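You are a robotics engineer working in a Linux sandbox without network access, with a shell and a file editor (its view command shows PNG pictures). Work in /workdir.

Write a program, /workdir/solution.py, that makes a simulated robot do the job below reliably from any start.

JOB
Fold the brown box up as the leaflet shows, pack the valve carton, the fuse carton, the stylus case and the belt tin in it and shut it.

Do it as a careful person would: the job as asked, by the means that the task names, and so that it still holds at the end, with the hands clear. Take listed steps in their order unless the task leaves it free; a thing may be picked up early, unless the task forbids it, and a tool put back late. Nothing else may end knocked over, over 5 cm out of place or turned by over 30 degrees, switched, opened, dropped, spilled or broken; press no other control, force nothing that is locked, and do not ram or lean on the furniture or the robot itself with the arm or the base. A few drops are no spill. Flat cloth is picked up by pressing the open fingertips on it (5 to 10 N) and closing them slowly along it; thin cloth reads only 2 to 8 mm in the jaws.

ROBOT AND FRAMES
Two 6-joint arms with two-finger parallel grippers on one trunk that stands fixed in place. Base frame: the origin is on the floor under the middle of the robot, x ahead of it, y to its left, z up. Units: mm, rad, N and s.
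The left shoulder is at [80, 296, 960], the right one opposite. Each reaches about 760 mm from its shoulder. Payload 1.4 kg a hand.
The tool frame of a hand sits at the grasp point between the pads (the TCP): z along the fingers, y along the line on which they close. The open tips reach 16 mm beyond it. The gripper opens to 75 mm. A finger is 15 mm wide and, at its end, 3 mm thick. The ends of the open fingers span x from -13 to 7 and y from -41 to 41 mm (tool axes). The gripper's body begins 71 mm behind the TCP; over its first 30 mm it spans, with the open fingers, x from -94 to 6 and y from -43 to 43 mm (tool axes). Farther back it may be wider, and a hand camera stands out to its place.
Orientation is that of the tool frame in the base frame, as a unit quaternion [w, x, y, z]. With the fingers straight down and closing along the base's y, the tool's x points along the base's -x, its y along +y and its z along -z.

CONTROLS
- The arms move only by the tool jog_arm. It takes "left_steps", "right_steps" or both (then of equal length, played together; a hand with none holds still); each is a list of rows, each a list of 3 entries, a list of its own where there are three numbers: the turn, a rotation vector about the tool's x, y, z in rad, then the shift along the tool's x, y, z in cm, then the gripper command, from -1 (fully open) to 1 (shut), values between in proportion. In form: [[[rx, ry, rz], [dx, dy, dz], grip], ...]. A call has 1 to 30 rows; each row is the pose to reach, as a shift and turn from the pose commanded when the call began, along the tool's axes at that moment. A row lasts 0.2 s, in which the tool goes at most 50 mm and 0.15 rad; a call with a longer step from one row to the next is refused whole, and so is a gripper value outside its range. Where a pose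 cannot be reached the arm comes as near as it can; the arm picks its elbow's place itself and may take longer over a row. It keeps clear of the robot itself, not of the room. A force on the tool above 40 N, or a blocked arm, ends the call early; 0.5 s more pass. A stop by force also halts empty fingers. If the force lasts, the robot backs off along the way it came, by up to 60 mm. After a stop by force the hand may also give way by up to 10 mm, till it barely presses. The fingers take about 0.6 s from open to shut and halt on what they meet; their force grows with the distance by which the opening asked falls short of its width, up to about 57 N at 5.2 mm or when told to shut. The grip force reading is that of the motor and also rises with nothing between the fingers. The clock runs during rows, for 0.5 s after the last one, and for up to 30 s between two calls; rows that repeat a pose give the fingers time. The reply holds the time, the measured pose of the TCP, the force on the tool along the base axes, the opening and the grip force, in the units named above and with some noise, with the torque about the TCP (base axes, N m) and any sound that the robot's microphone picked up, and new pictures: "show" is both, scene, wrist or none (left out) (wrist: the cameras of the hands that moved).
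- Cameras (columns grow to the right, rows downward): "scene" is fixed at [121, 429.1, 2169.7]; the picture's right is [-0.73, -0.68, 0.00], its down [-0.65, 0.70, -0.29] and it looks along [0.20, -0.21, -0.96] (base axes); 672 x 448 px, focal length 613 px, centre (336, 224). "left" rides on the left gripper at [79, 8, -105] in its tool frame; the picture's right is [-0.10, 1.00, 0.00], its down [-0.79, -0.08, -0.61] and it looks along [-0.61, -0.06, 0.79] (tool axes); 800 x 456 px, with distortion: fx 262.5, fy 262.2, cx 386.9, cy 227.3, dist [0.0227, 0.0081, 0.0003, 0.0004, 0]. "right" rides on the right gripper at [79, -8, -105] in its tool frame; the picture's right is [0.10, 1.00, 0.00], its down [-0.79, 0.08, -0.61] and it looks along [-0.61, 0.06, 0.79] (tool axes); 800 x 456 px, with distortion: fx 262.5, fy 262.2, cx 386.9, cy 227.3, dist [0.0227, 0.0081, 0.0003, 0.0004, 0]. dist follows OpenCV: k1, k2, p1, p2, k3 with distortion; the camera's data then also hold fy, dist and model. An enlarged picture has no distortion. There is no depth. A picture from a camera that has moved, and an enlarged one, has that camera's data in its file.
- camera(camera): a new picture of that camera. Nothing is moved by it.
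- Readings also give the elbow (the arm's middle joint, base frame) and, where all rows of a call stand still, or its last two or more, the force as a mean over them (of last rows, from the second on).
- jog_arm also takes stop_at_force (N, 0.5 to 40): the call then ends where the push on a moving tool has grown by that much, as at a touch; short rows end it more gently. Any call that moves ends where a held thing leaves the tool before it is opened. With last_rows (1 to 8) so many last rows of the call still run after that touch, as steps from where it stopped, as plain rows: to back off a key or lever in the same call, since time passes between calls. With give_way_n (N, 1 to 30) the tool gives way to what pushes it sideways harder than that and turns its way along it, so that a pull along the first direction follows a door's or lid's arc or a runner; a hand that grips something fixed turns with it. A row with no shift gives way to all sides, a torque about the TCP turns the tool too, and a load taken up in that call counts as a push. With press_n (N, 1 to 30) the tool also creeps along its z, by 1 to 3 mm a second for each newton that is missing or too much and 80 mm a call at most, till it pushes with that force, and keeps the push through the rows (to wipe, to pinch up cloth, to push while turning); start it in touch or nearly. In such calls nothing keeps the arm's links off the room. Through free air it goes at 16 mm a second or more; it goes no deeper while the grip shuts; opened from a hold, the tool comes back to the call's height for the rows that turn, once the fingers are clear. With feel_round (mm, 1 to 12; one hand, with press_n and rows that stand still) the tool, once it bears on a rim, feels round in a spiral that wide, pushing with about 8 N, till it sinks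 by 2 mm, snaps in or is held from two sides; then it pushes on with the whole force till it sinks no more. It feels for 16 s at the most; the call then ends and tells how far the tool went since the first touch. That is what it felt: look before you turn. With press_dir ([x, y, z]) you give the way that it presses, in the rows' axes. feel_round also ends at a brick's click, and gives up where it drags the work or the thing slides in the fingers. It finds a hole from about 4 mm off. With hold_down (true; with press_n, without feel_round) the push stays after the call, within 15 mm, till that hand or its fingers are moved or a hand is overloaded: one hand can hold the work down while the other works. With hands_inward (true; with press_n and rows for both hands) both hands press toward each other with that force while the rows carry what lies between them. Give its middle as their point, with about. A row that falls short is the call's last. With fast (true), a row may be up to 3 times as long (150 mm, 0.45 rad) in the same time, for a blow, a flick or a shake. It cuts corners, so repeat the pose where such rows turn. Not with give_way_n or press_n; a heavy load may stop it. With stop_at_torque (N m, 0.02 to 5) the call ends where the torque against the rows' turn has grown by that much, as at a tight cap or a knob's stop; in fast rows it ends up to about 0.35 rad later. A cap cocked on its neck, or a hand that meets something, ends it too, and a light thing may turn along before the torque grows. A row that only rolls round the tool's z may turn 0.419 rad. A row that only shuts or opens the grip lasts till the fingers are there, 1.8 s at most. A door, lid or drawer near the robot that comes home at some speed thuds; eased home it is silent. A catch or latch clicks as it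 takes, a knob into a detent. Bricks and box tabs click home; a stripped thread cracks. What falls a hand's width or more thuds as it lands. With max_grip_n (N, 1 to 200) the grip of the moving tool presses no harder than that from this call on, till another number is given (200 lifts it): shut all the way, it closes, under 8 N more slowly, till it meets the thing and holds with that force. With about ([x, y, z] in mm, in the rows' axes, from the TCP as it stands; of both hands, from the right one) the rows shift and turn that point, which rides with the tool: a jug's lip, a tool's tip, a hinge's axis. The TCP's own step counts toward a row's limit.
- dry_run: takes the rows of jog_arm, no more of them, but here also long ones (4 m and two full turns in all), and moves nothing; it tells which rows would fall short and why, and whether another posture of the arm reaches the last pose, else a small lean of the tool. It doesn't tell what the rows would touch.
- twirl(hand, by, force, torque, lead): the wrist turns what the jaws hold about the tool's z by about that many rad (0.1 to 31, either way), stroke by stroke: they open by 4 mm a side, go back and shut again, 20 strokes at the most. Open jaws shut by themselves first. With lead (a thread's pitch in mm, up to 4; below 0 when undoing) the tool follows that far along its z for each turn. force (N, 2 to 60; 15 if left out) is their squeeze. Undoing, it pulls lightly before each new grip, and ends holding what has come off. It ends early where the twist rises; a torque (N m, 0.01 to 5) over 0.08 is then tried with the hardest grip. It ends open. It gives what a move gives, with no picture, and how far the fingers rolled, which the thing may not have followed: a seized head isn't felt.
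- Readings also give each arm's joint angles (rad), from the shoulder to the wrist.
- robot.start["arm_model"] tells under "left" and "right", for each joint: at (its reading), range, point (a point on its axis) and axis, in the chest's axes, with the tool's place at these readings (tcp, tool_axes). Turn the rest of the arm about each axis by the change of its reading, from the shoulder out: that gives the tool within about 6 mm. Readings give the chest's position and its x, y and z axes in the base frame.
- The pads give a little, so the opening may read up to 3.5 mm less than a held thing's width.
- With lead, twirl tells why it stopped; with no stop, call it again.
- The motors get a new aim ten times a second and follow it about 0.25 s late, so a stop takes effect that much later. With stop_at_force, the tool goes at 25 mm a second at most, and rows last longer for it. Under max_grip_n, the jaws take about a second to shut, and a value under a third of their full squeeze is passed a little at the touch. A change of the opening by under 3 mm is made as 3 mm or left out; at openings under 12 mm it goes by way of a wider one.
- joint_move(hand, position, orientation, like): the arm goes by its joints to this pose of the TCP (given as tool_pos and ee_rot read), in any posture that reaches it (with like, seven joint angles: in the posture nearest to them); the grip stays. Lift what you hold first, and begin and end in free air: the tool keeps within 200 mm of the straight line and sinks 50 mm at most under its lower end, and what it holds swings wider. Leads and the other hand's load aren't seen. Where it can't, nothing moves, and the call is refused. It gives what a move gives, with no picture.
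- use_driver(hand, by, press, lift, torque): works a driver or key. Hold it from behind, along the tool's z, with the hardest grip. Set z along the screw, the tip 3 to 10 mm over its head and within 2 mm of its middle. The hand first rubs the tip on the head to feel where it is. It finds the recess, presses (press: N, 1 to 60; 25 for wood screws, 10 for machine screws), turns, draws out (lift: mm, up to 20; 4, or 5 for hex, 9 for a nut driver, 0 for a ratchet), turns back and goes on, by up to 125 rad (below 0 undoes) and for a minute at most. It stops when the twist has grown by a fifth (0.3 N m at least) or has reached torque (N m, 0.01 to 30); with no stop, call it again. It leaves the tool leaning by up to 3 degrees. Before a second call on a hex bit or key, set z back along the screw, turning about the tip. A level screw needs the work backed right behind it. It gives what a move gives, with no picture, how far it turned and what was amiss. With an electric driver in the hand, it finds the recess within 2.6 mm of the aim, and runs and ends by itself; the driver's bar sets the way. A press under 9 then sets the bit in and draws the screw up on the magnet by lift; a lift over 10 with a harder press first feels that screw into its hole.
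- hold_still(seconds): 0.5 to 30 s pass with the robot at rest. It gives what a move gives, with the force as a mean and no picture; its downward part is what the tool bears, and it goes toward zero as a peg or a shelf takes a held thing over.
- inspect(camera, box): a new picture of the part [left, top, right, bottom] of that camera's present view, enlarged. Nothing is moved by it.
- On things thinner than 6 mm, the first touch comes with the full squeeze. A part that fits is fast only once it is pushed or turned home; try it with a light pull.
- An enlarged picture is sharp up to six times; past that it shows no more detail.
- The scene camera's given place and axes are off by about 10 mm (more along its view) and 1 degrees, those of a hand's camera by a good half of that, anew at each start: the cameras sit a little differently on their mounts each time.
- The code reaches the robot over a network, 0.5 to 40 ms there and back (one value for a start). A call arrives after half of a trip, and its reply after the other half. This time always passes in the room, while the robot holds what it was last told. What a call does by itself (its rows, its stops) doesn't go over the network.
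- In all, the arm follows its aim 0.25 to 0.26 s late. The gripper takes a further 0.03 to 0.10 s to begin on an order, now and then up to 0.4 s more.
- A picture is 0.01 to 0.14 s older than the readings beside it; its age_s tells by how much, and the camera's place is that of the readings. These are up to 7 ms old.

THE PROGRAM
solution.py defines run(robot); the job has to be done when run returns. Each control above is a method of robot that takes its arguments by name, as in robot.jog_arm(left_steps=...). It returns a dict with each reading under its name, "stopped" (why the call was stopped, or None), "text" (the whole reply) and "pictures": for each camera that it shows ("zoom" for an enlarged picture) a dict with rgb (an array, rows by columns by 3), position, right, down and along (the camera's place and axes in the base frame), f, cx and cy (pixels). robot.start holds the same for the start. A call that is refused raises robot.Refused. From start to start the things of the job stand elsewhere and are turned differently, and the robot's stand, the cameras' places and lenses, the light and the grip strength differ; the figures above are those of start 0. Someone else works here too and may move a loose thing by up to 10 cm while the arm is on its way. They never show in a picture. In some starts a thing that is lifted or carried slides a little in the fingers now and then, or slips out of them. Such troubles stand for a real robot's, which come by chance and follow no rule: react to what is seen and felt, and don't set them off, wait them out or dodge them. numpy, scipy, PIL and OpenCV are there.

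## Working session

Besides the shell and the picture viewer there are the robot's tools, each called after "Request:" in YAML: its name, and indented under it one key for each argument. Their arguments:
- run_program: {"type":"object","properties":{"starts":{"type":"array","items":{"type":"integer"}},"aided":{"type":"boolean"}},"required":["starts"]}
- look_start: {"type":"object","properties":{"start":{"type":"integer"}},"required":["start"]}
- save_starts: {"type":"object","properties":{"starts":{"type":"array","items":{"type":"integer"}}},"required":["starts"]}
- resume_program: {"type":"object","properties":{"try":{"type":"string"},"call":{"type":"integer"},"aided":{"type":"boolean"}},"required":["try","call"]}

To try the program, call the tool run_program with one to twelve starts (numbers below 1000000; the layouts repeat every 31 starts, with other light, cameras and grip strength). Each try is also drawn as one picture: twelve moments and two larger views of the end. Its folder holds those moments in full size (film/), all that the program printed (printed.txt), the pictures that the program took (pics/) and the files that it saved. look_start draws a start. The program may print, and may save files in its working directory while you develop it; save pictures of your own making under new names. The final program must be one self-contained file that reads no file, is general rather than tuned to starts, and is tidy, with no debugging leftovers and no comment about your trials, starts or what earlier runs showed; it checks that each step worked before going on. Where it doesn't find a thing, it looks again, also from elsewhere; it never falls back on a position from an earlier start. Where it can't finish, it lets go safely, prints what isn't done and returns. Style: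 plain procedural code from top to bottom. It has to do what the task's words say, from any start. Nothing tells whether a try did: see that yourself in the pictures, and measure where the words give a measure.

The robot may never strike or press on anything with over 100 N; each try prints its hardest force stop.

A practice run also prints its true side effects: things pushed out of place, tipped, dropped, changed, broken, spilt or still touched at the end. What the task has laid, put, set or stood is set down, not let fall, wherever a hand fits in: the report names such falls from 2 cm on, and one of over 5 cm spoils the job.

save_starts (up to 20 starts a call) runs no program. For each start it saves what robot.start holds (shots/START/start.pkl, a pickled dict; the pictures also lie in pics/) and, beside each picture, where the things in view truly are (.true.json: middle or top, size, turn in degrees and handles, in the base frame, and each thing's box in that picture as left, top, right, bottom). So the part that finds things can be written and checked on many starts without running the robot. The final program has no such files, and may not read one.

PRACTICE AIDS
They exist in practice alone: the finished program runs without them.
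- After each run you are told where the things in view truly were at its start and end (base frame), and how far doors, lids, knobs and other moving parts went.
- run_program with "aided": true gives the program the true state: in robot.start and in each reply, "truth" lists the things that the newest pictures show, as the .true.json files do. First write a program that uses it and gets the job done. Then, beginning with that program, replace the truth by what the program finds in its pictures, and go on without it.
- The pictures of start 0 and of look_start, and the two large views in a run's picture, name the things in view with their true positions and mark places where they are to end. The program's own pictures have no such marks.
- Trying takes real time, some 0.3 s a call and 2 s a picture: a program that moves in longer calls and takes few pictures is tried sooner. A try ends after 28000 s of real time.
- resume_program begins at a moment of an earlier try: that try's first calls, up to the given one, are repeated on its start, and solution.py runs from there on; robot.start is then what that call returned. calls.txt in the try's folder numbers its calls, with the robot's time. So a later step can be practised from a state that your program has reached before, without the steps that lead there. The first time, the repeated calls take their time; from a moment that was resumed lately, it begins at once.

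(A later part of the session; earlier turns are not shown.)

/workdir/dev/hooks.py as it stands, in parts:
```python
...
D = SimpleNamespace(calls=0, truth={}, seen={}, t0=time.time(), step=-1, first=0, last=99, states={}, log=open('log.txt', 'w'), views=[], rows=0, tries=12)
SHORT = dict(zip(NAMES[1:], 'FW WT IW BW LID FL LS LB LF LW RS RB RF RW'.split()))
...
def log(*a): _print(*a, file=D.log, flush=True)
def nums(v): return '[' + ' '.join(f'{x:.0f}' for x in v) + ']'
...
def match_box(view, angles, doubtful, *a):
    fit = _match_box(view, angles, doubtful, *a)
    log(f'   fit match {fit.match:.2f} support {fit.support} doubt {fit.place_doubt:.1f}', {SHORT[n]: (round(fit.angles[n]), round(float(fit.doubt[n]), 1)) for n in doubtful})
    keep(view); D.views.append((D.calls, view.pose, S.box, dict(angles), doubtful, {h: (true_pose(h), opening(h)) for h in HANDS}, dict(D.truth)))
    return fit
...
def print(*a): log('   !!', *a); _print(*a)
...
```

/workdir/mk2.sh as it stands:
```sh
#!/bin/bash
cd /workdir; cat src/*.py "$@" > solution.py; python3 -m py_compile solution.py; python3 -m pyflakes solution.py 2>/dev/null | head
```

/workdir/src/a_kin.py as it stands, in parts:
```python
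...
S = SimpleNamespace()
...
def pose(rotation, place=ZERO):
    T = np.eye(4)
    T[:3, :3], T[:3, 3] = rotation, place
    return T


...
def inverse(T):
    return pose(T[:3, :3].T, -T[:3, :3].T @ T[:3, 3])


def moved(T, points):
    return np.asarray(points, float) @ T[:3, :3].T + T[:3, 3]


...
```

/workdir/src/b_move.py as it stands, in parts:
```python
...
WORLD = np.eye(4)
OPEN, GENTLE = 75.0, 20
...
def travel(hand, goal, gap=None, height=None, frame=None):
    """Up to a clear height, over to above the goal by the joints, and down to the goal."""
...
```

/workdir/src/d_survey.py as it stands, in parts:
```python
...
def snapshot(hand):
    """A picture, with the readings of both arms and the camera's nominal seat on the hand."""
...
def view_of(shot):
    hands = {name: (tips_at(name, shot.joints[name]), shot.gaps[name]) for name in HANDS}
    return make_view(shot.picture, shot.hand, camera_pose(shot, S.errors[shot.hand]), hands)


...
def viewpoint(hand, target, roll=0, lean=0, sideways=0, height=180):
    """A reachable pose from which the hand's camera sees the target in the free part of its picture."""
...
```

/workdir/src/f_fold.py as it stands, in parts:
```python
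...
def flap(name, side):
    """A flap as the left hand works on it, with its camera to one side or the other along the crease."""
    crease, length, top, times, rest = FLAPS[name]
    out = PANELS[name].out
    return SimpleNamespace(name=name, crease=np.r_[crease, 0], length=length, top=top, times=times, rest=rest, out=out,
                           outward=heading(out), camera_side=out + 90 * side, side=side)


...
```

View /tmp/m.png

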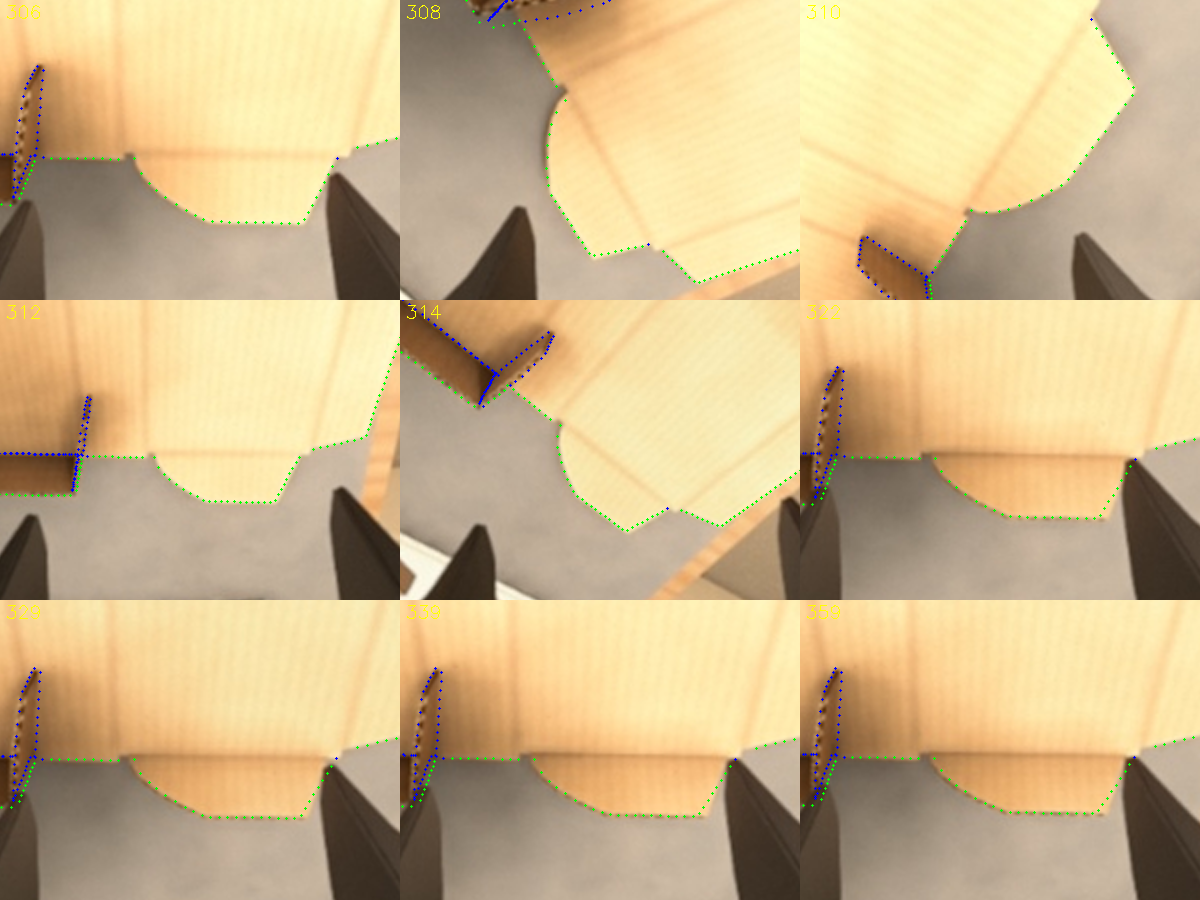

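```bash
cd /workdir && cat > dev/t_flaps.py <<'E'
import sys,pickle,glob,re,numpy as np
rows={}
for d in sorted(sum((glob.glob(f'/workdir/runs/{r}*') for r in sys.argv[1:]),[])):
    try: states,views,spots,pics=pickle.load(open(d+'/states.pkl','rb'))
    except Exception: continue
    fits=[l for l in open(d+'/log.txt') if 'fit match' in l]
    for l,(call,cam,box,angles,doubtful,hands,truth) in zip(fits,views):
        for n,s in (('left side','LS'),('right side','RS'),('left lid wing','LW'),('right lid wing','RW'),('lid flap','FL')):
            if list(doubtful)==[n] and doubtful[n][0]==0 and 'brown box '+n in truth:
                m=re.search(s+r"': \((-?\d+), ([\d.]+)\)",l);eye=(np.linalg.inv(box)@cam)[:3,3]
                rows.setdefault(s,[]).append((truth['brown box '+n]['now'],float(m[1]),float(m[2]),*eye))
for s,r in rows.items():
    r=np.array(r);sure=r[:,2]<3
    print(s,len(r),'unsure',(~sure).sum(),'eye',np.median(r[:,3:],0).round(),' '.join(f'{t:.0f}/{m:.0f}' for t,m in sorted(r[sure][:,:2].tolist())))
E
python3 dev/t_flaps.py 091 101; grep -B3 -A1 "did not get hold of the left" runs/101_start*/log.txt runs/091_start*/log.txt | grep "fold_flap\|LOOK" | cut -c6-150 | head -50
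```

```text
LS 29 unsure 0 eye [-134.   38.  278.] 4/3 12/14 15/16 20/24 20/23 21/24 22/23 22/24 22/25 22/24 23/24 23/25 23/25 23/24 24/27 24/24 24/25 24/26 24/25 25/25 25/26 25/27 25/26 26/26 26/30 27/28 30/31 31/33 32/34
RS 57 unsure 6 eye [-49.  -6. 279.] 0/0 17/15 17/15 19/15 19/17 21/18 23/20 23/20 23/18 23/21 23/21 23/18 23/20 23/21 24/19 24/20 24/19 24/18 24/21 24/19 24/19 24/21 24/20 26/21 26/21 27/24 28/24 30/21 31/27 31/26 32/20 32/24 33/32 33/20 33/22 33/25 34/29 35/25 35/41 35/24 35/22 35/27 35/37 37/25 37/23 40/22 50/56 51/56 52/58 57/60 60/64
LW 52 unsure 15 eye [-118.   79.  282.] 12/17 24/26 27/30 27/30 28/29 28/33 28/33 28/35 28/35 28/30 28/31 28/30 28/31 28/31 28/31 28/31 29/31 29/32 29/32 29/32 29/33 29/33 29/32 29/32 30/36 30/36 30/34 30/33 31/33 31/33 31/34 31/31 31/38 32/34 33/39 36/41 36/41
RW 158 unsure 132 eye [-59. 125. 298.] 9/8 21/21 23/22 27/27 27/27 29/28 29/29 34/35 34/33 34/36 34/40 36/40 37/43 37/41 38/40 39/40 41/44 46/47 54/14 54/58 56/59 56/60 60/63 61/63 62/64 62/65
FL 94 unsure 72 eye [-95. 178. 298.] 24/26 26/29 27/26 28/28 29/30 30/29 30/31 30/30 30/30 30/30 31/30 31/32 31/31 31/30 31/30 31/31 31/31 32/30 32/31 32/32 32/31 32/33
091_start34/log.txt-#68 travel<fold_flap L d[-1 -0 -2] F[-0 0 1] g59.9/0
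091_start34/log.txt-#69 fold_flap L d[3 -0 1] F[1 0 -2] g8.6/6 brown[416 221 746 -19 2] LS56
091_start47/log.txt-#255 travel<fold_flap L d[0 -0 -1] F[0 -0 0] g60.0/0
091_start47/log.txt-#256 fold_flap<flatten_wing L d[1 0 1] F[1 1 -2] g6.6/6 brown[408 144 744 -19 2] LW52
091_start47/log.txt-#266 travel<fold_flap L d[-1 -1 -1] F[-2 -1 2] g60.1/0
091_start47/log.txt-#267 fold_flap<flatten_wing L d[1 0 1] F[1 1 -1] g6.0/7 brown[422 139 743 -22 1] LW52
091_start47/log.txt-#279 travel<fold_flap L d[0 0 -2] F[1 -0 0] g60.0/0
091_start47/log.txt-#280 fold_flap<flatten_wing L d[1 1 1] F[2 3 -2] g6.0/7 brown[435 135 744 -26 1] LW53
091_start47/log.txt-#290 travel<fold_flap L d[0 -0 -1] F[-1 -1 1] g60.2/0
091_start47/log.txt-#291 fold_flap<flatten_wing L d[1 0 1] F[-0 1 -0] g6.7/6 brown[448 127 744 -29 1] LW49
091_start54/log.txt-#263 travel<fold_flap L d[-2 -1 -0] F[-1 -1 0] g59.8/0
091_start54/log.txt-#264 fold_flap<flatten_wing L d[1 1 2] F[0 -1 -0] g6.7/6 brown[405 185 744 -8 1] LW51
```

```bash
cd /workdir && cat > dev/x_views.py <<'E'
_look2 = look
D.last = 9
D.tried = {}
def look(focus=(0, 20), doubtful=None, guesses=None):
    if sys._getframe(1).f_code.co_name == 'raise_flap':
        name, = doubtful; D.tried[name] = D.tried.get(name, 0) + 1
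        if D.tried[name] <= (2 if 'right' in name else 1):
            f = flap(name, 1)
            for share in (0.6, 1.0):
                for roll in (0, 50, -50, 95, -95):
                    target = (f.crease - f.outward * 92 * (1 - share))[:2] * [1, 0.75 + 0.25 * share if 'wing' in name else 1]
                    T = viewpoint('left', moved(S.box, [*target, 0]), roll, height=140)
                    if T is None: log(f'   VIEW {SHORT[name]} {share} {roll} none'); continue
                    travel('left', T, OPEN, frame=WORLD)
                    view = view_of(snapshot('left'))
                    fit = match_box(view, S.angles, {name: (0, 80)}, 16, 4, 4)
                    log(f'   VIEW {SHORT[name]} {share} {roll} eye {nums(moved(inverse(S.box), view.pose[:3, 3]))} true {D.seen.get(name, 0):.0f} got {fit.angles[name]:.0f} doubt {fit.doubt[name]:.1f} match {fit.match:.2f} support {fit.support} pd {fit.place_doubt:.1f}')
    _look2(focus, doubtful, guesses)
E
./mk2.sh dev/hooks.py dev/x_views.py; awk '/^== 11/{f=1} f' runs/104_start1000/log.txt | cut -c1-170 | sed -n 1,60p
```

```text
== 11 pack the valve carton
   PLAN [360 178 -3] margin 26 worth -12 
#391 travel<search_for R d[-1 -1 2] F[-0 -1 -1] g75.0/0
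#392 snapshot<search_for
   SPOT valve carton [0.93, 0.41, 0.2] [548 -174 108] 
   SPOT fuse carton [0.89, 0.0, 0.0, 0.0, -0.1] [475 -167 92] 
   SPOT stylus case [0.93, 0.0] [415 -218 116] 
   SPOT belt tin [1.0, 0.06, -0.07, -0.23, 0.51] [337 -207 0] 
   GRIP slant 38 z [62 -14 -78] margin 26
#393 travel<pick_up R d[-1 -1 1] F[-3 0 0] g75.0/0
#394 snapshot<pick_up
   SPOT valve carton [0.87] [554 -174 110] 
#395 pick_up<pack R d[-1 0 -1] F[-0 0 -0] g46.1/0
#396 set_jaws<clamp R d[-2 -0 -1] F[-2 1 1] g23.3/18
#397 carry_to<pack R d[84 -59 -3] F[7 8 -1] g23.2/17
#398 carry_to<pack R d[-2 -3 -4] F[0 1 -0] g23.2/18
#399 snapshot<pack
   fit match 0.24 support 20 doubt 2.4 {}
   fit match 0.79 support 93 doubt 0.4 {}
#400 carry_to<pack R d[11 -10 -1] F[1 13 -1] g23.2/17
   !! While trying to pack the valve carton: a move ended early: row 10 (row 10: the arm would meet the other arm; short by 15.0 mm and 0.017 rad)
#401 carry_to<get_clear R d[-392 397 6] F[-0 -2 0] g23.2/17
   !! While putting a thing back: a move ended early: row 1 (row 1: the arm would meet the other arm; short by 15.0 mm and 0.0 rad)
#402 get_clear R d[0 -0 1] F[0 -3 0] g45.6/0
#403 get_clear R d[-1 1 -1] F[0 7 -1] g45.6/0
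#404 travel<park R d[-4 1 -1] F[1 1 1] g74.6/0
#405 anchor<park
#406 get_clear L d[-2 -0 -1] F[1 0 -0] g75.0/0
#407 get_clear L d[-1 -1 0] F[-2 0 -4] g75.0/0
#408 travel<park L d[0 -1 -3] F[-1 -1 1] g75.0/0
#409 travel<look_from L d[3 -2 0] F[2 2 1] g75.0/0
#410 snapshot<look_from
   fit match 0.03 support 3 doubt 2.6 {}
   fit match 0.80 support 94 doubt 0.3 {}
   LOOK [288 409 -31] 
#411 travel<take_hold L d[-1 -1 -1] F[0 1 1] g32.5/0
#412 take_hold<move_box L d[-2 -2 -2] F[1 0 1] g32.5/0
#413 set_jaws<clamp L d[-2 -1 -2] F[1 -0 2] g2.1/52
#414 slide_to<move_box L d[3 -1 1] F[-2 0 -0] g2.1/52
#415 set_jaws<let_go L d[3 -2 1] F[-0 0 0] g30.1/0
#416 leave_hold<move_box L d[1 -3 1] F[-0 0 -0] g30.1/0
#417 travel<look_from L d[0 -0 -1] F[1 -1 0] g75.0/0
#418 snapshot<look_from
   fit match 0.77 support 140 doubt 0.2 {}
   LOOK [339 99 -10] 
   PLAN [339 99 -10] margin 26 worth 0 
#419 travel<park L d[-2 2 -0] F[2 1 1] g75.0/0
#420 travel<search_for R d[-0 1 1] F[-1 -1 -1] g74.6/0
#421 snapshot<search_for
   SPOT valve carton [0.88, 0.32, 0.21] [268 15 170] 
   SPOT fuse carton [0.89, 0.0, 0.0, 0.0, -0.1] [475 -166 94] 
   SPOT stylus case [0.9, 0.0] [415 -217 116] 
   SPOT belt tin [1.0, 0.07, -0.28, -0.09, 0.5] [337 -205 0] 
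   !! While trying to pack the valve carton: the valve carton lies where the hand cannot take it
#422 get_clear R d[0 1 1] F[-1 -1 -0] g74.6/0
#423 get_clear R d[-2 0 1] F[2 1 0] g74.6/0
#424 travel<park R d[-1 -0 -1] F[1 1 1] g74.6/0
#425 get_clear L d[-2 2 -0] F[0 0 1] g75.0/0
#426 get_clear L d[0 0 1] F[-1 -0 -2] g75.0/0
#427 travel<park L d[-1 -1 -2] F[1 -1 1] g75.0/0
```

Request:
run_program:
  starts: [8007,12011,62,6]
  aided: true

```text
start 8007: the program ran to its end; ended at 1525 s after 571 calls; force stops 0; side effects: none; picture: runs/105_start8007/film.png
truly, at the start (base frame, mm): brown box middle [482.0, 141.0, 741.0], turned -2.0 degrees; valve carton middle [364.0, -198.0, 762.0], turned -78.0 degrees; brown box inside top [482.0, 143.0, 743.0], turned -2.0 degrees; fuse carton middle [436.0, -216.0, 762.0], turned -93.0 degrees; stylus case middle [502.0, -175.0, 760.0], turned -72.0 degrees; belt tin middle [580.0, -197.0, 759.0], turned -84.0 degrees; brown box left side middle [362.0, 145.0, 741.0], turned to 0.0 degrees (shut 90.0, open 0.0); brown box left front ear middle [359.0, 50.0, 741.0], turned to -0.0 degrees (shut 90.0, open 0.0); order board middle [479.0, -197.0, 745.0], turned -84.0 degrees; brown box left back ear middle [365.0, 238.0, 741.0], turned to 0.0 degrees (shut 90.0, open 0.0); brown box front wall middle [479.0, 48.0, 741.0], turned to -0.0 degrees (shut 90.0, open 0.0); brown box inner wall middle [478.0, -6.0, 741.0], turned to -0.0 degrees (shut 90.0, open 0.0); brown box wall top middle [478.0, 21.0, 741.0], turned to -0.0 degrees (shut 90.0, open 0.0); brown box back wall middle [485.0, 235.0, 741.0], turned to -0.0 degrees (shut 90.0, open 0.0); brown box left lid wing middle [378.0, 329.0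, 741.0], turned to 0.0 degrees (shut 90.0, open 0.0); brown box lid middle [488.0, 323.0, 741.0], turned to -0.0 degrees (shut 90.0, open 0.0)
truly, at the end (base frame, mm): brown box middle [354.0, 154.0, 742.0], turned -9.0 degrees; valve carton middle [364.0, -198.0, 762.0], turned -78.0 degrees; brown box inside top [355.0, 156.0, 743.0], turned -9.0 degrees; fuse carton middle [436.0, -216.0, 762.0], turned -93.0 degrees; stylus case middle [502.0, -175.0, 760.0], turned -72.0 degrees; belt tin middle [580.0, -197.0, 759.0], turned -84.0 degrees; brown box left lid wing middle [294.0, 350.0, 759.0], turned to 94.2 degrees (shut 90.0, open 0.0); brown box left back ear middle [296.0, 236.0, 766.0], turned to 77.2 degrees (shut 90.0, open 0.0); brown box lid flap middle [395.0, 408.0, 757.0], turned to 54.1 degrees (shut 90.0, open 0.0); brown box lid middle [383.0, 333.0, 742.0], turned to 0.0 degrees (shut 90.0, open 0.0); brown box left side middle [259.0, 169.0, 766.0], turned to 88.9 degrees (shut 90.0, open 0.0); brown box back wall middle [369.0, 246.0, 742.0], turned to -0.0 degrees (shut 90.0, open 0.0); brown box right lid wing middle [472.0, 322.0, 759.0], turned to 96.5 degrees (shut 90.0, open 0.0); brown box right back ear middle [435.0, 214.0, 766.0], turned to 77.8 degrees (shut 90.0, open 0.0); brown box wall top middle [344.0, 89.0, 790.0], turned to 84.2 degrees (shut 90.0, open 0.0); order board middle [479.0, -197.0, 745.0], turned -84.0 degrees
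truly, parts that move: brown box left side turns from 90 (shut) to 0 (open) degrees: 0 at the start, 0 to 136.1 on the way, 88.9 at the end; brown box left front ear turns from 90 (shut) to 0 (open) degrees: -0 at the start, -1.8 to 140.2 on the way, 89.6 at the end; brown box left back ear turns from 90 (shut) to 0 (open) degrees: 0 at the start, -1.8 to 139.1 on the way, 77.2 at the end; brown box front wall turns from 90 (shut) to 0 (open) degrees: -0 at the start, -4.6 to 91.3 on the way, 89.4 at the end; brown box inner wall turns from 90 (shut) to 0 (open) degrees: -0 at the start, -0 to 107.1 on the way, 94.9 at the end; brown box wall top turns from 90 (shut) to 0 (open) degrees: -0 at the start, -0.2 to 97.7 on the way, 84.2 at the end; brown box back wall turns from 90 (shut) to 0 (open) degrees: -0 at the start, -0.7 to 1.7 on the way, -0 at the end; brown box left lid wing turns from 90 (shut) to 0 (open) degrees: 0 at the start, 0 to 169 on the way, 94.2 at the end
While trying to fold the left wing: the left hand did not get hold of the left lid wing
0:41 1:50 2:86 3:64 4:27 5:47 6:4 7:88 8:117 9:46 real 1230s cpu 208s

start 12011: the program ran to its end; ended at 1488 s after 593 calls; force stops 0; side effects: none; picture: runs/105_start12011/film.png
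truly, at the start (base frame, mm): brown box middle [387.0, 265.0, 741.0], turned -10.0 degrees; valve carton middle [322.0, -25.0, 762.0], turned -101.0 degrees; brown box inside top [387.0, 267.0, 743.0], turned -10.0 degrees; fuse carton middle [382.0, -69.0, 762.0], turned -116.0 degrees; stylus case middle [459.0, -56.0, 760.0], turned -95.0 degrees; belt tin middle [522.0, -106.0, 759.0], turned -107.0 degrees; brown box front wall middle [370.0, 173.0, 741.0], turned to -0.0 degrees (shut 90.0, open 0.0); brown box wall top middle [365.0, 146.0, 741.0], turned to -0.0 degrees (shut 90.0, open 0.0); brown box inner wall middle [361.0, 120.0, 741.0], turned to -0.0 degrees (shut 90.0, open 0.0); brown box left side middle [268.0, 286.0, 741.0], turned to 0.0 degrees (shut 90.0, open 0.0); brown box back wall middle [404.0, 357.0, 741.0], turned to -0.0 degrees (shut 90.0, open 0.0); brown box left front ear middle [251.0, 193.0, 741.0], turned to -0.0 degrees (shut 90.0, open 0.0); brown box right side middle [506.0, 243.0, 741.0], turned to 0.0 degrees (shut 90.0, open 0.0); brown box right front ear middle [489.0, 150.0, 741.0], turned to -0.0 degrees (shut 90.0, open 0.0); brown box left back ear middle [285.0, 378.0, 741.0], turned to 0.0 degrees (shut 90.0, open 0.0); brown box right back ear middle [522.0, 335.0, 741.0], turned to 0.0 degrees (shut 90.0, open 0.0)
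truly, at the end (base frame, mm): brown box middle [344.0, 188.0, 742.0], turned -3.0 degrees; valve carton middle [322.0, -25.0, 762.0], turned -100.0 degrees; brown box inside top [344.0, 190.0, 743.0], turned -3.0 degrees; fuse carton middle [382.0, -69.0, 762.0], turned -116.0 degrees; stylus case middle [459.0, -56.0, 760.0], turned -95.0 degrees; belt tin middle [522.0, -106.0, 759.0], turned -107.0 degrees; brown box left lid wing middle [263.0, 377.0, 760.0], turned to 92.3 degrees (shut 90.0, open 0.0); brown box left back ear middle [277.0, 264.0, 766.0], turned to 76.9 degrees (shut 90.0, open 0.0); brown box lid flap middle [358.0, 444.0, 758.0], turned to 54.3 degrees (shut 90.0, open 0.0); brown box lid middle [354.0, 369.0, 742.0], turned to 0.2 degrees (shut 90.0, open 0.0); brown box back wall middle [349.0, 281.0, 742.0], turned to -0.0 degrees (shut 90.0, open 0.0); brown box left side middle [247.0, 194.0, 766.0], turned to 88.8 degrees (shut 90.0, open 0.0); brown box right lid wing middle [445.0, 367.0, 760.0], turned to 94.7 degrees (shut 90.0, open 0.0); brown box right back ear middle [418.0, 255.0, 766.0], turned to 77.6 degrees (shut 90.0, open 0.0); brown box wall top middle [340.0, 122.0, 790.0], turned to 81.7 degrees (shut 90.0, open 0.0); brown box inner wall middle [340.0, 126.0, 767.0], turned to 97.4 degrees (shut 90.0, open 0.0)
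truly, parts that move: brown box front wall turns from 90 (shut) to 0 (open) degrees: -0 at the start, -4 to 91.4 on the way, 89.5 at the end; brown box wall top turns from 90 (shut) to 0 (open) degrees: -0 at the start, -0.1 to 97.4 on the way, 81.7 at the end; brown box inner wall turns from 90 (shut) to 0 (open) degrees: -0 at the start, -0 to 105.9 on the way, 97.4 at the end; brown box left side turns from 90 (shut) to 0 (open) degrees: 0 at the start, 0 to 136.5 on the way, 88.8 at the end; brown box back wall turns from 90 (shut) to 0 (open) degrees: -0 at the start, -0.6 to 1.7 on the way, -0 at the end; brown box left front ear turns from 90 (shut) to 0 (open) degrees: -0 at the start, -2.2 to 140.7 on the way, 89.6 at the end; brown box right side turns from 90 (shut) to 0 (open) degrees: 0 at the start, 0 to 135.9 on the way, 88.8 at the end; brown box right front ear turns from 90 (shut) to 0 (open) degrees: -0 at the start, -1.8 to 137.2 on the way, 89.6 at the end
While trying to roll the front wall over the ears: there is no room for the next step
0:37 1:62 2:78 3:59 4:55 5:81 6:4 7:65 8:109 9:42 real 1136s cpu 104s

start 62: the program ran to its end; ended at 1446 s after 584 calls; force stops 1, the hardest at 40 N; side effects: none; picture: runs/105_start62/film.png
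truly, at the start (base frame, mm): brown box middle [519.0, 294.0, 741.0], turned 29.0 degrees; valve carton middle [431.0, -19.0, 762.0], turned -90.0 degrees; brown box inside top [519.0, 296.0, 743.0], turned 29.0 degrees; fuse carton middle [498.0, -51.0, 762.0], turned -105.0 degrees; stylus case middle [571.0, -24.0, 760.0], turned -84.0 degrees; belt tin middle [642.0, -61.0, 759.0], turned -96.0 degrees; brown box left side middle [414.0, 236.0, 741.0], turned to 0.0 degrees (shut 90.0, open 0.0); brown box left back ear middle [369.0, 317.0, 741.0], turned to 0.0 degrees (shut 90.0, open 0.0); brown box left front ear middle [460.0, 153.0, 741.0], turned to -0.0 degrees (shut 90.0, open 0.0); brown box left lid wing middle [334.0, 402.0, 741.0], turned to 0.0 degrees (shut 90.0, open 0.0); order board middle [544.0, -41.0, 745.0], turned -96.0 degrees; brown box back wall middle [474.0, 376.0, 741.0], turned to -0.0 degrees (shut 90.0, open 0.0); brown box lid middle [432.0, 453.0, 741.0], turned to -0.0 degrees (shut 90.0, open 0.0); brown box front wall middle [565.0, 213.0, 741.0], turned to -0.0 degrees (shut 90.0, open 0.0); brown box wall top middle [578.0, 189.0, 741.0], turned to -0.0 degrees (shut 90.0, open 0.0); brown box inner wall middle [591.0, 165.0, 741.0], turned to -0.0 degrees (shut 90.0, open 0.0)
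truly, at the end (base frame, mm): brown box middle [403.0, 146.0, 741.0], turned 3.0 degrees; valve carton middle [431.0, -19.0, 762.0], turned -91.0 degrees; brown box inside top [403.0, 148.0, 743.0], turned 3.0 degrees; fuse carton middle [498.0, -51.0, 762.0], turned -105.0 degrees; stylus case middle [571.0, -24.0, 760.0], turned -84.0 degrees; belt tin middle [642.0, -61.0, 759.0], turned -96.0 degrees; brown box left lid wing middle [304.0, 326.0, 760.0], turned to 95.5 degrees (shut 90.0, open 0.0); brown box lid flap middle [391.0, 402.0, 758.0], turned to 54.5 degrees (shut 90.0, open 0.0); brown box left back ear middle [329.0, 214.0, 766.0], turned to 77.7 degrees (shut 90.0, open 0.0); brown box lid middle [395.0, 327.0, 742.0], turned to 0.1 degrees (shut 90.0, open 0.0); brown box back wall middle [399.0, 239.0, 741.0], turned to 0.0 degrees (shut 90.0, open 0.0); brown box left side middle [306.0, 142.0, 766.0], turned to 88.8 degrees (shut 90.0, open 0.0); brown box right lid wing middle [485.0, 334.0, 760.0], turned to 95.2 degrees (shut 90.0, open 0.0); brown box right back ear middle [470.0, 222.0, 766.0], turned to 75.9 degrees (shut 90.0, open 0.0); brown box left front ear middle [338.0, 77.0, 766.0], turned to 89.6 degrees (shut 90.0, open 0.0); brown box wall top middle [406.0, 80.0, 790.0], turned to 82.4 degrees (shut 90.0, open 0.0)
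truly, parts that move: brown box left side turns from 90 (shut) to 0 (open) degrees: 0 at the start, 0 to 136.5 on the way, 88.8 at the end; brown box left back ear turns from 90 (shut) to 0 (open) degrees: 0 at the start, -2.3 to 140.3 on the way, 77.7 at the end; brown box left front ear turns from 90 (shut) to 0 (open) degrees: -0 at the start, -2.2 to 139.3 on the way, 89.6 at the end; brown box left lid wing turns from 90 (shut) to 0 (open) degrees: 0 at the start, 0 to 171.1 on the way, 95.5 at the end; brown box back wall turns from 90 (shut) to 0 (open) degrees: -0 at the start, -0.9 to 1 on the way, 0 at the end; brown box lid turns from 90 (shut) to 0 (open) degrees: -0 at the start, -0.2 to 2.1 on the way, 0.1 at the end; brown box front wall turns from 90 (shut) to 0 (open) degrees: -0 at the start, -3.5 to 91.1 on the way, 89.4 at the end; brown box wall top turns from 90 (shut) to 0 (open) degrees: -0 at the start, -0.1 to 97.3 on the way, 82.4 at the end
While trying to fold the left side up: the left hand did not get hold of the left side
While trying to fold the right side up: a move ended early: stopped in row 4 (left hand): the force on the tool passed its limit at 40 N (the readings are from after the stop); the commanded pose is now the measured one
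0:37 1:66 2:110 3:59 4:29 5:48 6:4 7:57 8:127 9:46 real 1081s cpu 83s

start 6: the program ran to its end; ended at 1532 s after 590 calls; force stops 0; side effects: none; picture: runs/105_start6/film.png
truly, at the start (base frame, mm): brown box middle [475.0, 269.0, 741.0], turned -13.0 degrees; valve carton middle [328.0, -46.0, 762.0], turned -86.0 degrees; brown box inside top [475.0, 271.0, 743.0], turned -13.0 degrees; fuse carton middle [397.0, -74.0, 762.0], turned -101.0 degrees; stylus case middle [469.0, -42.0, 760.0], turned -80.0 degrees; belt tin middle [542.0, -75.0, 759.0], turned -92.0 degrees; brown box left side middle [357.0, 297.0, 741.0], turned to 0.0 degrees (shut 90.0, open 0.0); brown box left front ear middle [336.0, 204.0, 741.0], turned to -0.0 degrees (shut 90.0, open 0.0); brown box left back ear middle [379.0, 387.0, 741.0], turned to 0.0 degrees (shut 90.0, open 0.0); brown box front wall middle [454.0, 178.0, 741.0], turned to -0.0 degrees (shut 90.0, open 0.0); brown box wall top middle [448.0, 152.0, 741.0], turned to -0.0 degrees (shut 90.0, open 0.0); brown box back wall middle [496.0, 360.0, 741.0], turned to -0.0 degrees (shut 90.0, open 0.0); brown box inner wall middle [441.0, 126.0, 741.0], turned to -0.0 degrees (shut 90.0, open 0.0); brown box left lid wing middle [409.0, 474.0, 741.0], turned to 0.0 degrees (shut 90.0, open 0.0); brown box lid middle [516.0, 446.0, 741.0], turned to -0.0 degrees (shut 90.0, open 0.0); brown box right side middle [592.0, 242.0, 741.0], turned to 0.0 degrees (shut 90.0, open 0.0)
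truly, at the end (base frame, mm): brown box middle [330.0, 201.0, 741.0], turned -11.0 degrees; valve carton middle [328.0, -46.0, 762.0], turned -86.0 degrees; brown box inside top [330.0, 202.0, 743.0], turned -11.0 degrees; fuse carton middle [397.0, -74.0, 762.0], turned -101.0 degrees; stylus case middle [469.0, -42.0, 760.0], turned -80.0 degrees; belt tin middle [542.0, -75.0, 759.0], turned -92.0 degrees; brown box left lid wing middle [276.0, 399.0, 760.0], turned to 91.3 degrees (shut 90.0, open 0.0); brown box left back ear middle [274.0, 285.0, 766.0], turned to 77.6 degrees (shut 90.0, open 0.0); brown box left side middle [234.0, 220.0, 766.0], turned to 88.8 degrees (shut 90.0, open 0.0); brown box lid middle [365.0, 378.0, 742.0], turned to 0.2 degrees (shut 90.0, open 0.0); brown box back wall middle [348.0, 292.0, 741.0], turned to 0.0 degrees (shut 90.0, open 0.0); brown box lid flap middle [380.0, 452.0, 758.0], turned to 54.5 degrees (shut 90.0, open 0.0); brown box right back ear middle [413.0, 257.0, 766.0], turned to 76.4 degrees (shut 90.0, open 0.0); brown box right lid wing middle [455.0, 363.0, 760.0], turned to 92.0 degrees (shut 90.0, open 0.0); brown box wall top middle [317.0, 136.0, 790.0], turned to 82.0 degrees (shut 90.0, open 0.0); brown box inner wall middle [317.0, 140.0, 767.0], turned to 97.1 degrees (shut 90.0, open 0.0)
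truly, parts that move: brown box left side turns from 90 (shut) to 0 (open) degrees: 0 at the start, 0 to 136.5 on the way, 88.8 at the end; brown box left front ear turns from 90 (shut) to 0 (open) degrees: -0 at the start, -2.2 to 139.3 on the way, 89.6 at the end; brown box left back ear turns from 90 (shut) to 0 (open) degrees: 0 at the start, -2.3 to 139.8 on the way, 77.6 at the end; brown box front wall turns from 90 (shut) to 0 (open) degrees: -0 at the start, -2.4 to 91.3 on the way, 89.4 at the end; brown box wall top turns from 90 (shut) to 0 (open) degrees: -0 at the start, -0.2 to 97.8 on the way, 82 at the end; brown box back wall turns from 90 (shut) to 0 (open) degrees: -0 at the start, -1 to 2.1 on the way, 0 at the end; brown box inner wall turns from 90 (shut) to 0 (open) degrees: -0 at the start, -0 to 105.5 on the way, 97.1 at the end; brown box left lid wing turns from 90 (shut) to 0 (open) degrees: 0 at the start, 0 to 164.7 on the way, 91.3 at the end
While trying to fold the left wing: the left hand did not get hold of the left lid wing
0:37 1:66 2:99 3:59 4:34 5:49 6:4 7:80 8:113 9:48 real 1148s cpu 89s
```

```bash
cd /workdir; cat runs/105_*/log.txt | grep VIEW | python3 -c "
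import sys,re,numpy as np
R={}
for l in sys.stdin:
    w=l.split();k=(w[1],w[2],w[3])
    if w[4]=='none': R.setdefault(k,[]).append(None);continue
    v=[float(x) for x in re.findall(r'-?[\d.]+',l.split('eye')[1])]
    R.setdefault(k,[]).append(v)
for k,r in R.items():
    g=np.array([v for v in r if v])
    if not len(g): print(*k,'none');continue
    print(*k,f'n{len(g)}/{len(r)}','eye',np.median(g[:,:3],0).round().astype(int),'err',(g[:,4]-g[:,3]).astype(int),f'doubt {g[:,5].max():.1f} match {g[:,6].min():.2f} sup {g[:,7].min():.0f} pd {g[:,8].max():.1f}')
"
```

```text
LS 0.6 0 n4/4 eye [-150   16  259] err [1 1 3 3] doubt 1.3 match 0.63 sup 111 pd 0.4
LS 0.6 50 n4/4 eye [-132  -62  259] err [2 2 2 1] doubt 2.7 match 0.62 sup 135 pd 0.5
LS 0.6 -50 n4/4 eye [-108   82  258] err [  4   2  -2 -27] doubt 2.5 match 0.82 sup 110 pd 1.0
LS 0.6 95 n4/4 eye [-66 -92 258] err [-2  1  4 -6] doubt 5.8 match 0.56 sup 94 pd 3.2
LS 0.6 -95 n4/4 eye [-36  91 259] err [-4 -1 -3 -1] doubt 2.9 match 0.72 sup 110 pd 1.0
LS 1.0 0 n4/4 eye [-188   16  258] err [0 0 0 0] doubt 1.0 match 0.77 sup 139 pd 0.4
LS 1.0 50 n4/4 eye [-169  -62  258] err [4 7 3 0] doubt 2.4 match 0.64 sup 132 pd 0.5
LS 1.0 -50 n4/4 eye [-144   82  258] err [0 1 1 2] doubt 2.3 match 0.83 sup 113 pd 0.9
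LS 1.0 95 n4/4 eye [-103  -91  258] err [-2  1  1 -1] doubt 2.7 match 0.46 sup 91 pd 2.5
LS 1.0 -95 n4/4 eye [-72  90 258] err [ 5 -2 -5  2] doubt 3.1 match 0.73 sup 98 pd 0.7
RS 0.6 0 n8/8 eye [-39 -18 258] err [ -4 -11  -1  -1  -1  -2  -4  -4] doubt 2.4 match 0.62 sup 92 pd 0.9
RS 0.6 50 n8/8 eye [ 10 -86 258] err [ 3 -3  0 -1 -1  3 -3  4] doubt 2.5 match 0.43 sup 72 pd 0.8
RS 0.6 -50 n8/8 eye [-16  64 258] err [-2 -7 -1 -1 -2 -3 -1  1] doubt 2.5 match 0.79 sup 126 pd 0.4
RS 0.6 95 n8/8 eye [ 84 -94 258] err [ 3  0 14  5 -1  1 -4 -1] doubt 5.7 match 0.36 sup 57 pd 2.1
RS 0.6 -95 n8/8 eye [ 51  98 259] err [ 1  1  1  0 -2  1  2  2] doubt 2.7 match 0.78 sup 102 pd 0.8
RS 1.0 0 n8/8 eye [  0 -15 260] err [-2  1 -1 -1 -1 -1 -2  0] doubt 2.1 match 0.64 sup 96 pd 0.8
RS 1.0 50 n8/8 eye [ 44 -85 258] err [  3  -2   0   5   3   1   3 -13] doubt 3.7 match 0.39 sup 47 pd 1.9
RS 1.0 -50 n8/8 eye [ 22  65 258] err [-1  3 -1 -1 -3 -9 -1  0] doubt 3.4 match 0.79 sup 100 pd 0.7
RS 1.0 95 n8/8 eye [120 -94 258] err [ 0  2 14  1  1  0 -1  0] doubt 3.0 match 0.51 sup 81 pd 1.1
RS 1.0 -95 n8/8 eye [ 90  98 258] err [2 1 0 5 1 1 1 4] doubt 3.1 match 0.76 sup 109 pd 1.0
LW 0.6 0 n4/4 eye [-148  144  259] err [ 3  3 -6 -2] doubt 10.0 match 0.43 sup 82 pd 0.7
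LW 0.6 50 n4/4 eye [-92  82 257] err [ 4  3 -1 -2] doubt 9.7 match 0.34 sup 43 pd 1.1
LW 0.6 -50 n4/4 eye [-138  226  258] err [ 2  2  0 -2] doubt 9.2 match 0.32 sup 56 pd 0.7
LW 0.6 95 n4/4 eye [-16  86 257] err [ -9  -8 -11  -2] doubt 8.0 match 0.31 sup 35 pd 0.7
LW 0.6 -95 n4/4 eye [-78 269 259] err [ 4  3  3 -2] doubt 7.4 match 0.33 sup 60 pd 0.5
LW 1.0 0 n4/4 eye [-180  153  258] err [ 2  2  2 -2] doubt 9.2 match 0.40 sup 77 pd 0.4
LW 1.0 50 n4/4 eye [-118   98  258] err [4 3 3 4] doubt 2.4 match 0.54 sup 60 pd 0.5
LW 1.0 -50 n4/4 eye [-180  236  259] err [ 1  1  2 -2] doubt 7.4 match 0.26 sup 45 pd 0.9
LW 1.0 95 n4/4 eye [-44 110 258] err [-9 -8 -1 -2] doubt 10.0 match 0.18 sup 18 pd 1.4
LW 1.0 -95 n4/4 eye [-125  284  258] err [ 2  2  0 -2] doubt 8.0 match 0.20 sup 41 pd 1.6
RW 0.6 0 n8/8 eye [-42 150 258] err [ -1  -1  -1  -5  -8 -17  -9 -21] doubt 6.1 match 0.71 sup 91 pd 0.5
RW 0.6 50 n8/8 eye [ 11  85 258] err [ 0 -4  2 -5 -8 -1 -9  5] doubt 3.7 match 0.55 sup 62 pd 0.5
RW 0.6 -50 n8/8 eye [-24 234 258] err [  0  -4   0  -5  -8 -17  -9 -21] doubt 5.3 match 0.64 sup 104 pd 0.3
RW 0.6 95 n8/8 eye [ 88  80 258] err [0 3 2 4 2 3 1 3] doubt 2.9 match 0.44 sup 47 pd 0.5
RW 0.6 -95 n8/8 eye [ 41 270 258] err [4 4 2 4 3 3 3 2] doubt 4.2 match 0.63 sup 110 pd 0.3
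RW 1.0 0 n8/8 eye [ -3 169 258] err [ -1  -4  -2  -5  -8 -17  -9 -31] doubt 6.6 match 0.65 sup 67 pd 0.4
RW 1.0 50 n8/8 eye [ 50 102 258] err [  4  -4   2   1  -8 -17  -9   2] doubt 4.1 match 0.53 sup 48 pd 0.6
RW 1.0 -50 n8/8 eye [ 12 251 259] err [ 0 -4  2 -5 -8  3 -9  2] doubt 6.2 match 0.57 sup 88 pd 0.2
RW 1.0 95 n8/8 eye [126 100 258] err [ 3  3  2  3  3  2 -6  2] doubt 3.0 match 0.36 sup 36 pd 0.9
RW 1.0 -95 n8/8 eye [ 76 290 258] err [4 3 4 4 3 2 3 2] doubt 3.1 match 0.58 sup 109 pd 0.3
FL 0.6 0 n4/4 eye [-104  178  259] err [ 0 -8  1 -9] doubt 3.3 match 0.51 sup 77 pd 0.4
FL 0.6 50 n4/4 eye [-46 118 258] err [ -8  -8 -12  -9] doubt 5.4 match 0.43 sup 44 pd 0.8
FL 0.6 -50 n4/4 eye [-95 262 258] err [0 0 1 1] doubt 2.1 match 0.54 sup 105 pd 0.4
FL 0.6 95 n4/4 eye [ 30 121 258] err [ -8  -8 -12  -9] doubt 5.5 match 0.49 sup 50 pd 0.9
FL 0.6 -95 n4/4 eye [-34 303 259] err [ 1  1  1 -9] doubt 4.2 match 0.40 sup 75 pd 0.7
FL 1.0 0 n4/4 eye [-100  206  260] err [-1 -1  0 -9] doubt 3.3 match 0.47 sup 54 pd 0.7
FL 1.0 50 n4/4 eye [-36 152 258] err [ -8  -8 -12  -9] doubt 6.1 match 0.37 sup 34 pd 1.6
FL 1.0 -50 n4/4 eye [-100  289  258] err [1 0 2 9] doubt 1.6 match 0.51 sup 98 pd 0.6
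FL 1.0 95 n4/4 eye [ 38 162 258] err [ -8  -8 -12  -9] doubt 7.1 match 0.23 sup 22 pd 1.6
FL 1.0 -95 n4/4 eye [-44 338 259] err [1 1 1 9] doubt 1.4 match 0.51 sup 82 pd 0.7
```

```bash
cd /workdir && for r in 101_start62 105_start6 105_start8007 101_start81 101_start76 101_start83; do echo "-- $r"; grep -B6 "did not get hold of the left lid" runs/$r/log.txt | grep -v "fit match\|travel\|!!\|^--\|snapshot\|VIEW" | cut -c1-130 | head -18; done; awk '/^== 10/{f=1} /^== 11/{f=0} f' runs/104_start1000/log.txt | cut -c1-120 | tail -22
```

```text
-- 101_start62
   PLAN [430 149 -11] margin 15 worth 0 270
#294 fold_flap<flatten_wing L d[1 1 1] F[2 -1 -3] g7.6/6 brown[436 150 744 -13 1] LW47
#295 set_jaws<clamp L d[1 0 1] F[1 0 -0] g7.6/6
#296 set_jaws<clamp L d[1 1 0] F[1 1 -1] g14.7/0 brown[440 149 742 -14 0] LW28
#297 set_jaws<clamp L d[-2 0 -0] F[-0 0 -1] g0.0/44
   PLAN [442 164 -10] margin 26 worth 0 270
#317 fold_flap<flatten_wing L d[2 -1 1] F[3 2 -3] g6.5/8 brown[449 163 743 -12 1] LW48
#318 set_jaws<clamp L d[1 -1 1] F[0 0 -1] g6.5/8
#319 set_jaws<clamp L d[1 -0 1] F[1 1 -1] g13.4/0 brown[454 162 742 -13 0] LW28
#320 set_jaws<clamp L d[0 -0 1] F[-0 0 -1] g0.0/44
   PLAN [456 158 -13] margin 19 worth 0 270
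#332 fold_flap<flatten_wing L d[1 0 1] F[1 1 -1] g6.5/6 brown[461 162 744 -14 1] LW50
#333 set_jaws<clamp L d[1 0 1] F[1 1 -2] g6.5/6
#334 set_jaws<clamp L d[1 0 1] F[1 1 -0] g13.7/0 brown[467 161 741 -16 0] LW28
#335 set_jaws<clamp L d[0 1 1] F[1 0 -2] g0.0/44
   PLAN [469 157 -15] margin 15 worth 0 270
#347 fold_flap<flatten_wing L d[4 0 4] F[1 2 -1] g2.9/13 brown[473 162 742 -17 0] LW64
#348 set_jaws<clamp L d[4 0 4] F[1 1 -0] g2.9/14
-- 105_start6
   PLAN [373 208 -11] margin 26 worth 0 270
#391 fold_flap<flatten_wing L d[3 1 3] F[-0 -1 -1] g2.6/13 brown[374 210 742 -12 0] LW66
#392 set_jaws<clamp L d[4 1 3] F[-0 0 0] g2.6/12
#393 set_jaws<clamp L d[2 0 3] F[0 2 -1] g9.2/0 brown[383 205 742 -15 0] LW34
#394 set_jaws<clamp L d[0 -1 2] F[-0 1 -0] g0.0/43 brown[385 204 742 -16 0] LW31
-- 105_start8007
   PLAN [407 137 -11] margin 26 worth 0 270
#369 fold_flap<flatten_wing L d[3 1 3] F[3 2 -3] g2.8/9 brown[412 144 742 -11 0] LW65
#370 set_jaws<clamp L d[3 0 3] F[0 1 -0] g2.8/9
#371 set_jaws<clamp L d[1 1 1] F[0 1 -0] g9.9/0 brown[418 143 742 -14 0] LW34
#372 set_jaws<clamp L d[-1 0 1] F[1 1 -0] g0.0/40
-- 101_start81
#341 fold_flap<flatten_wing L d[-3 -0 -5] F[1 4 -1] g9.7/2 brown[376 197 743 -12 1] LW46 STOP stopped in row 14 (left hand): the h
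#342 fold_flap<flatten_wing L d[1 1 1] F[-3 -2 1] g4.4/5 brown[377 199 744 -11 1] LW61
#343 set_jaws<clamp L d[1 1 1] F[-1 -0 0] g4.4/5
#344 set_jaws<clamp L d[-1 1 1] F[-1 1 -1] g11.4/0 brown[384 197 741 -13 0] LW34
#345 set_jaws<clamp L d[-1 1 1] F[-0 -0 0] g0.0/39 brown[387 195 742 -14 0] LW30
-- 101_start76
   PLAN [391 199 -10] margin 26 worth 0 270
#270 fold_flap<flatten_wing L d[3 -0 3] F[1 1 1] g4.4/6 brown[397 197 744 -11 1] LW61
#271 set_jaws<clamp L d[2 -0 2] F[1 0 -0] g4.4/6
#272 set_jaws<clamp L d[2 -0 2] F[1 -0 -0] g11.4/0 brown[406 193 742 -13 0] LW32
#273 set_jaws<clamp L d[1 1 1] F[1 0 -0] g0.0/39
-- 101_start83
   PLAN [440 148 -10] margin 26 worth 0 270
#277 fold_flap<flatten_wing L d[2 -1 0] F[-1 1 -2] g6.1/7 brown[448 151 743 -11 1] LW54
#278 set_jaws<clamp L d[2 -1 0] F[0 1 -2] g6.1/7
#279 set_jaws<clamp L d[0 -2 -0] F[1 -0 -1] g13.1/0 brown[454 147 742 -13 0] LW28
#280 set_jaws<clamp L d[-1 -3 -1] F[1 -0 -0] g0.0/42
   LOOK [360 168 -3] 
   PLAN [360 168 -3] margin 25 worth 0 
#374 travel<take_hold L d[-2 0 -2] F[-1 1 1] g39.7/0
#375 take_hold<work_front_wall L d[-2 -1 -2] F[-1 0 -0] g39.7/0
#376 set_jaws<clamp L d[1 -1 -2] F[-1 0 0] g8.8/52
#377 work_front_wall<raise_back_wall L d[-0 -3 -2] F[0 -5 8] g8.7/52
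#378 work_front_wall<raise_back_wall L d[-2 -2 -2] F[-3 5 4] g8.7/52
#379 work_front_wall<raise_back_wall L d[-2 3 -4] F[1 -7 17] g13.0/52
#380 work_front_wall<raise_back_wall L d[-3 1 -1] F[-1 1 -0] g23.4/0
#381 set_jaws<let_go L d[-3 1 -1] F[-1 1 -0] g30.4/0
#382 leave_hold<work_front_wall L d[-3 -1 -2] F[1 0 -2] g30.4/0
#383 travel<look_from L d[1 -1 -1] F[-1 -1 0] g75.0/0
#384 snapshot<look_from
   fit match 0.73 support 129 doubt 0.2 {'BW': (33, 1.9), 'LID': (14, 2.2)}
   LOOK [360 178 -3] 
   PLAN [360 178 -3] margin 26 worth 0 
#385 travel<park L d[-2 0 -1] F[1 -1 0] g75.0/0
#386 travel<press_wall_top R d[-3 1 -2] F[-0 -1 1] g0.0/40
#387 press_wall_top<raise_back_wall R d[-3 1 -2] F[-2 -4 16] g0.0/40
#388 press_wall_top<raise_back_wall R d[-5 -1 -0] F[-0 0 -2] g0.0/40
#389 press_wall_top<raise_back_wall R d[1 2 -1] F[-2 -5 16] g0.0/40
#390 press_wall_top<raise_back_wall R d[-2 1 1] F[3 3 -2] g0.0/41
```

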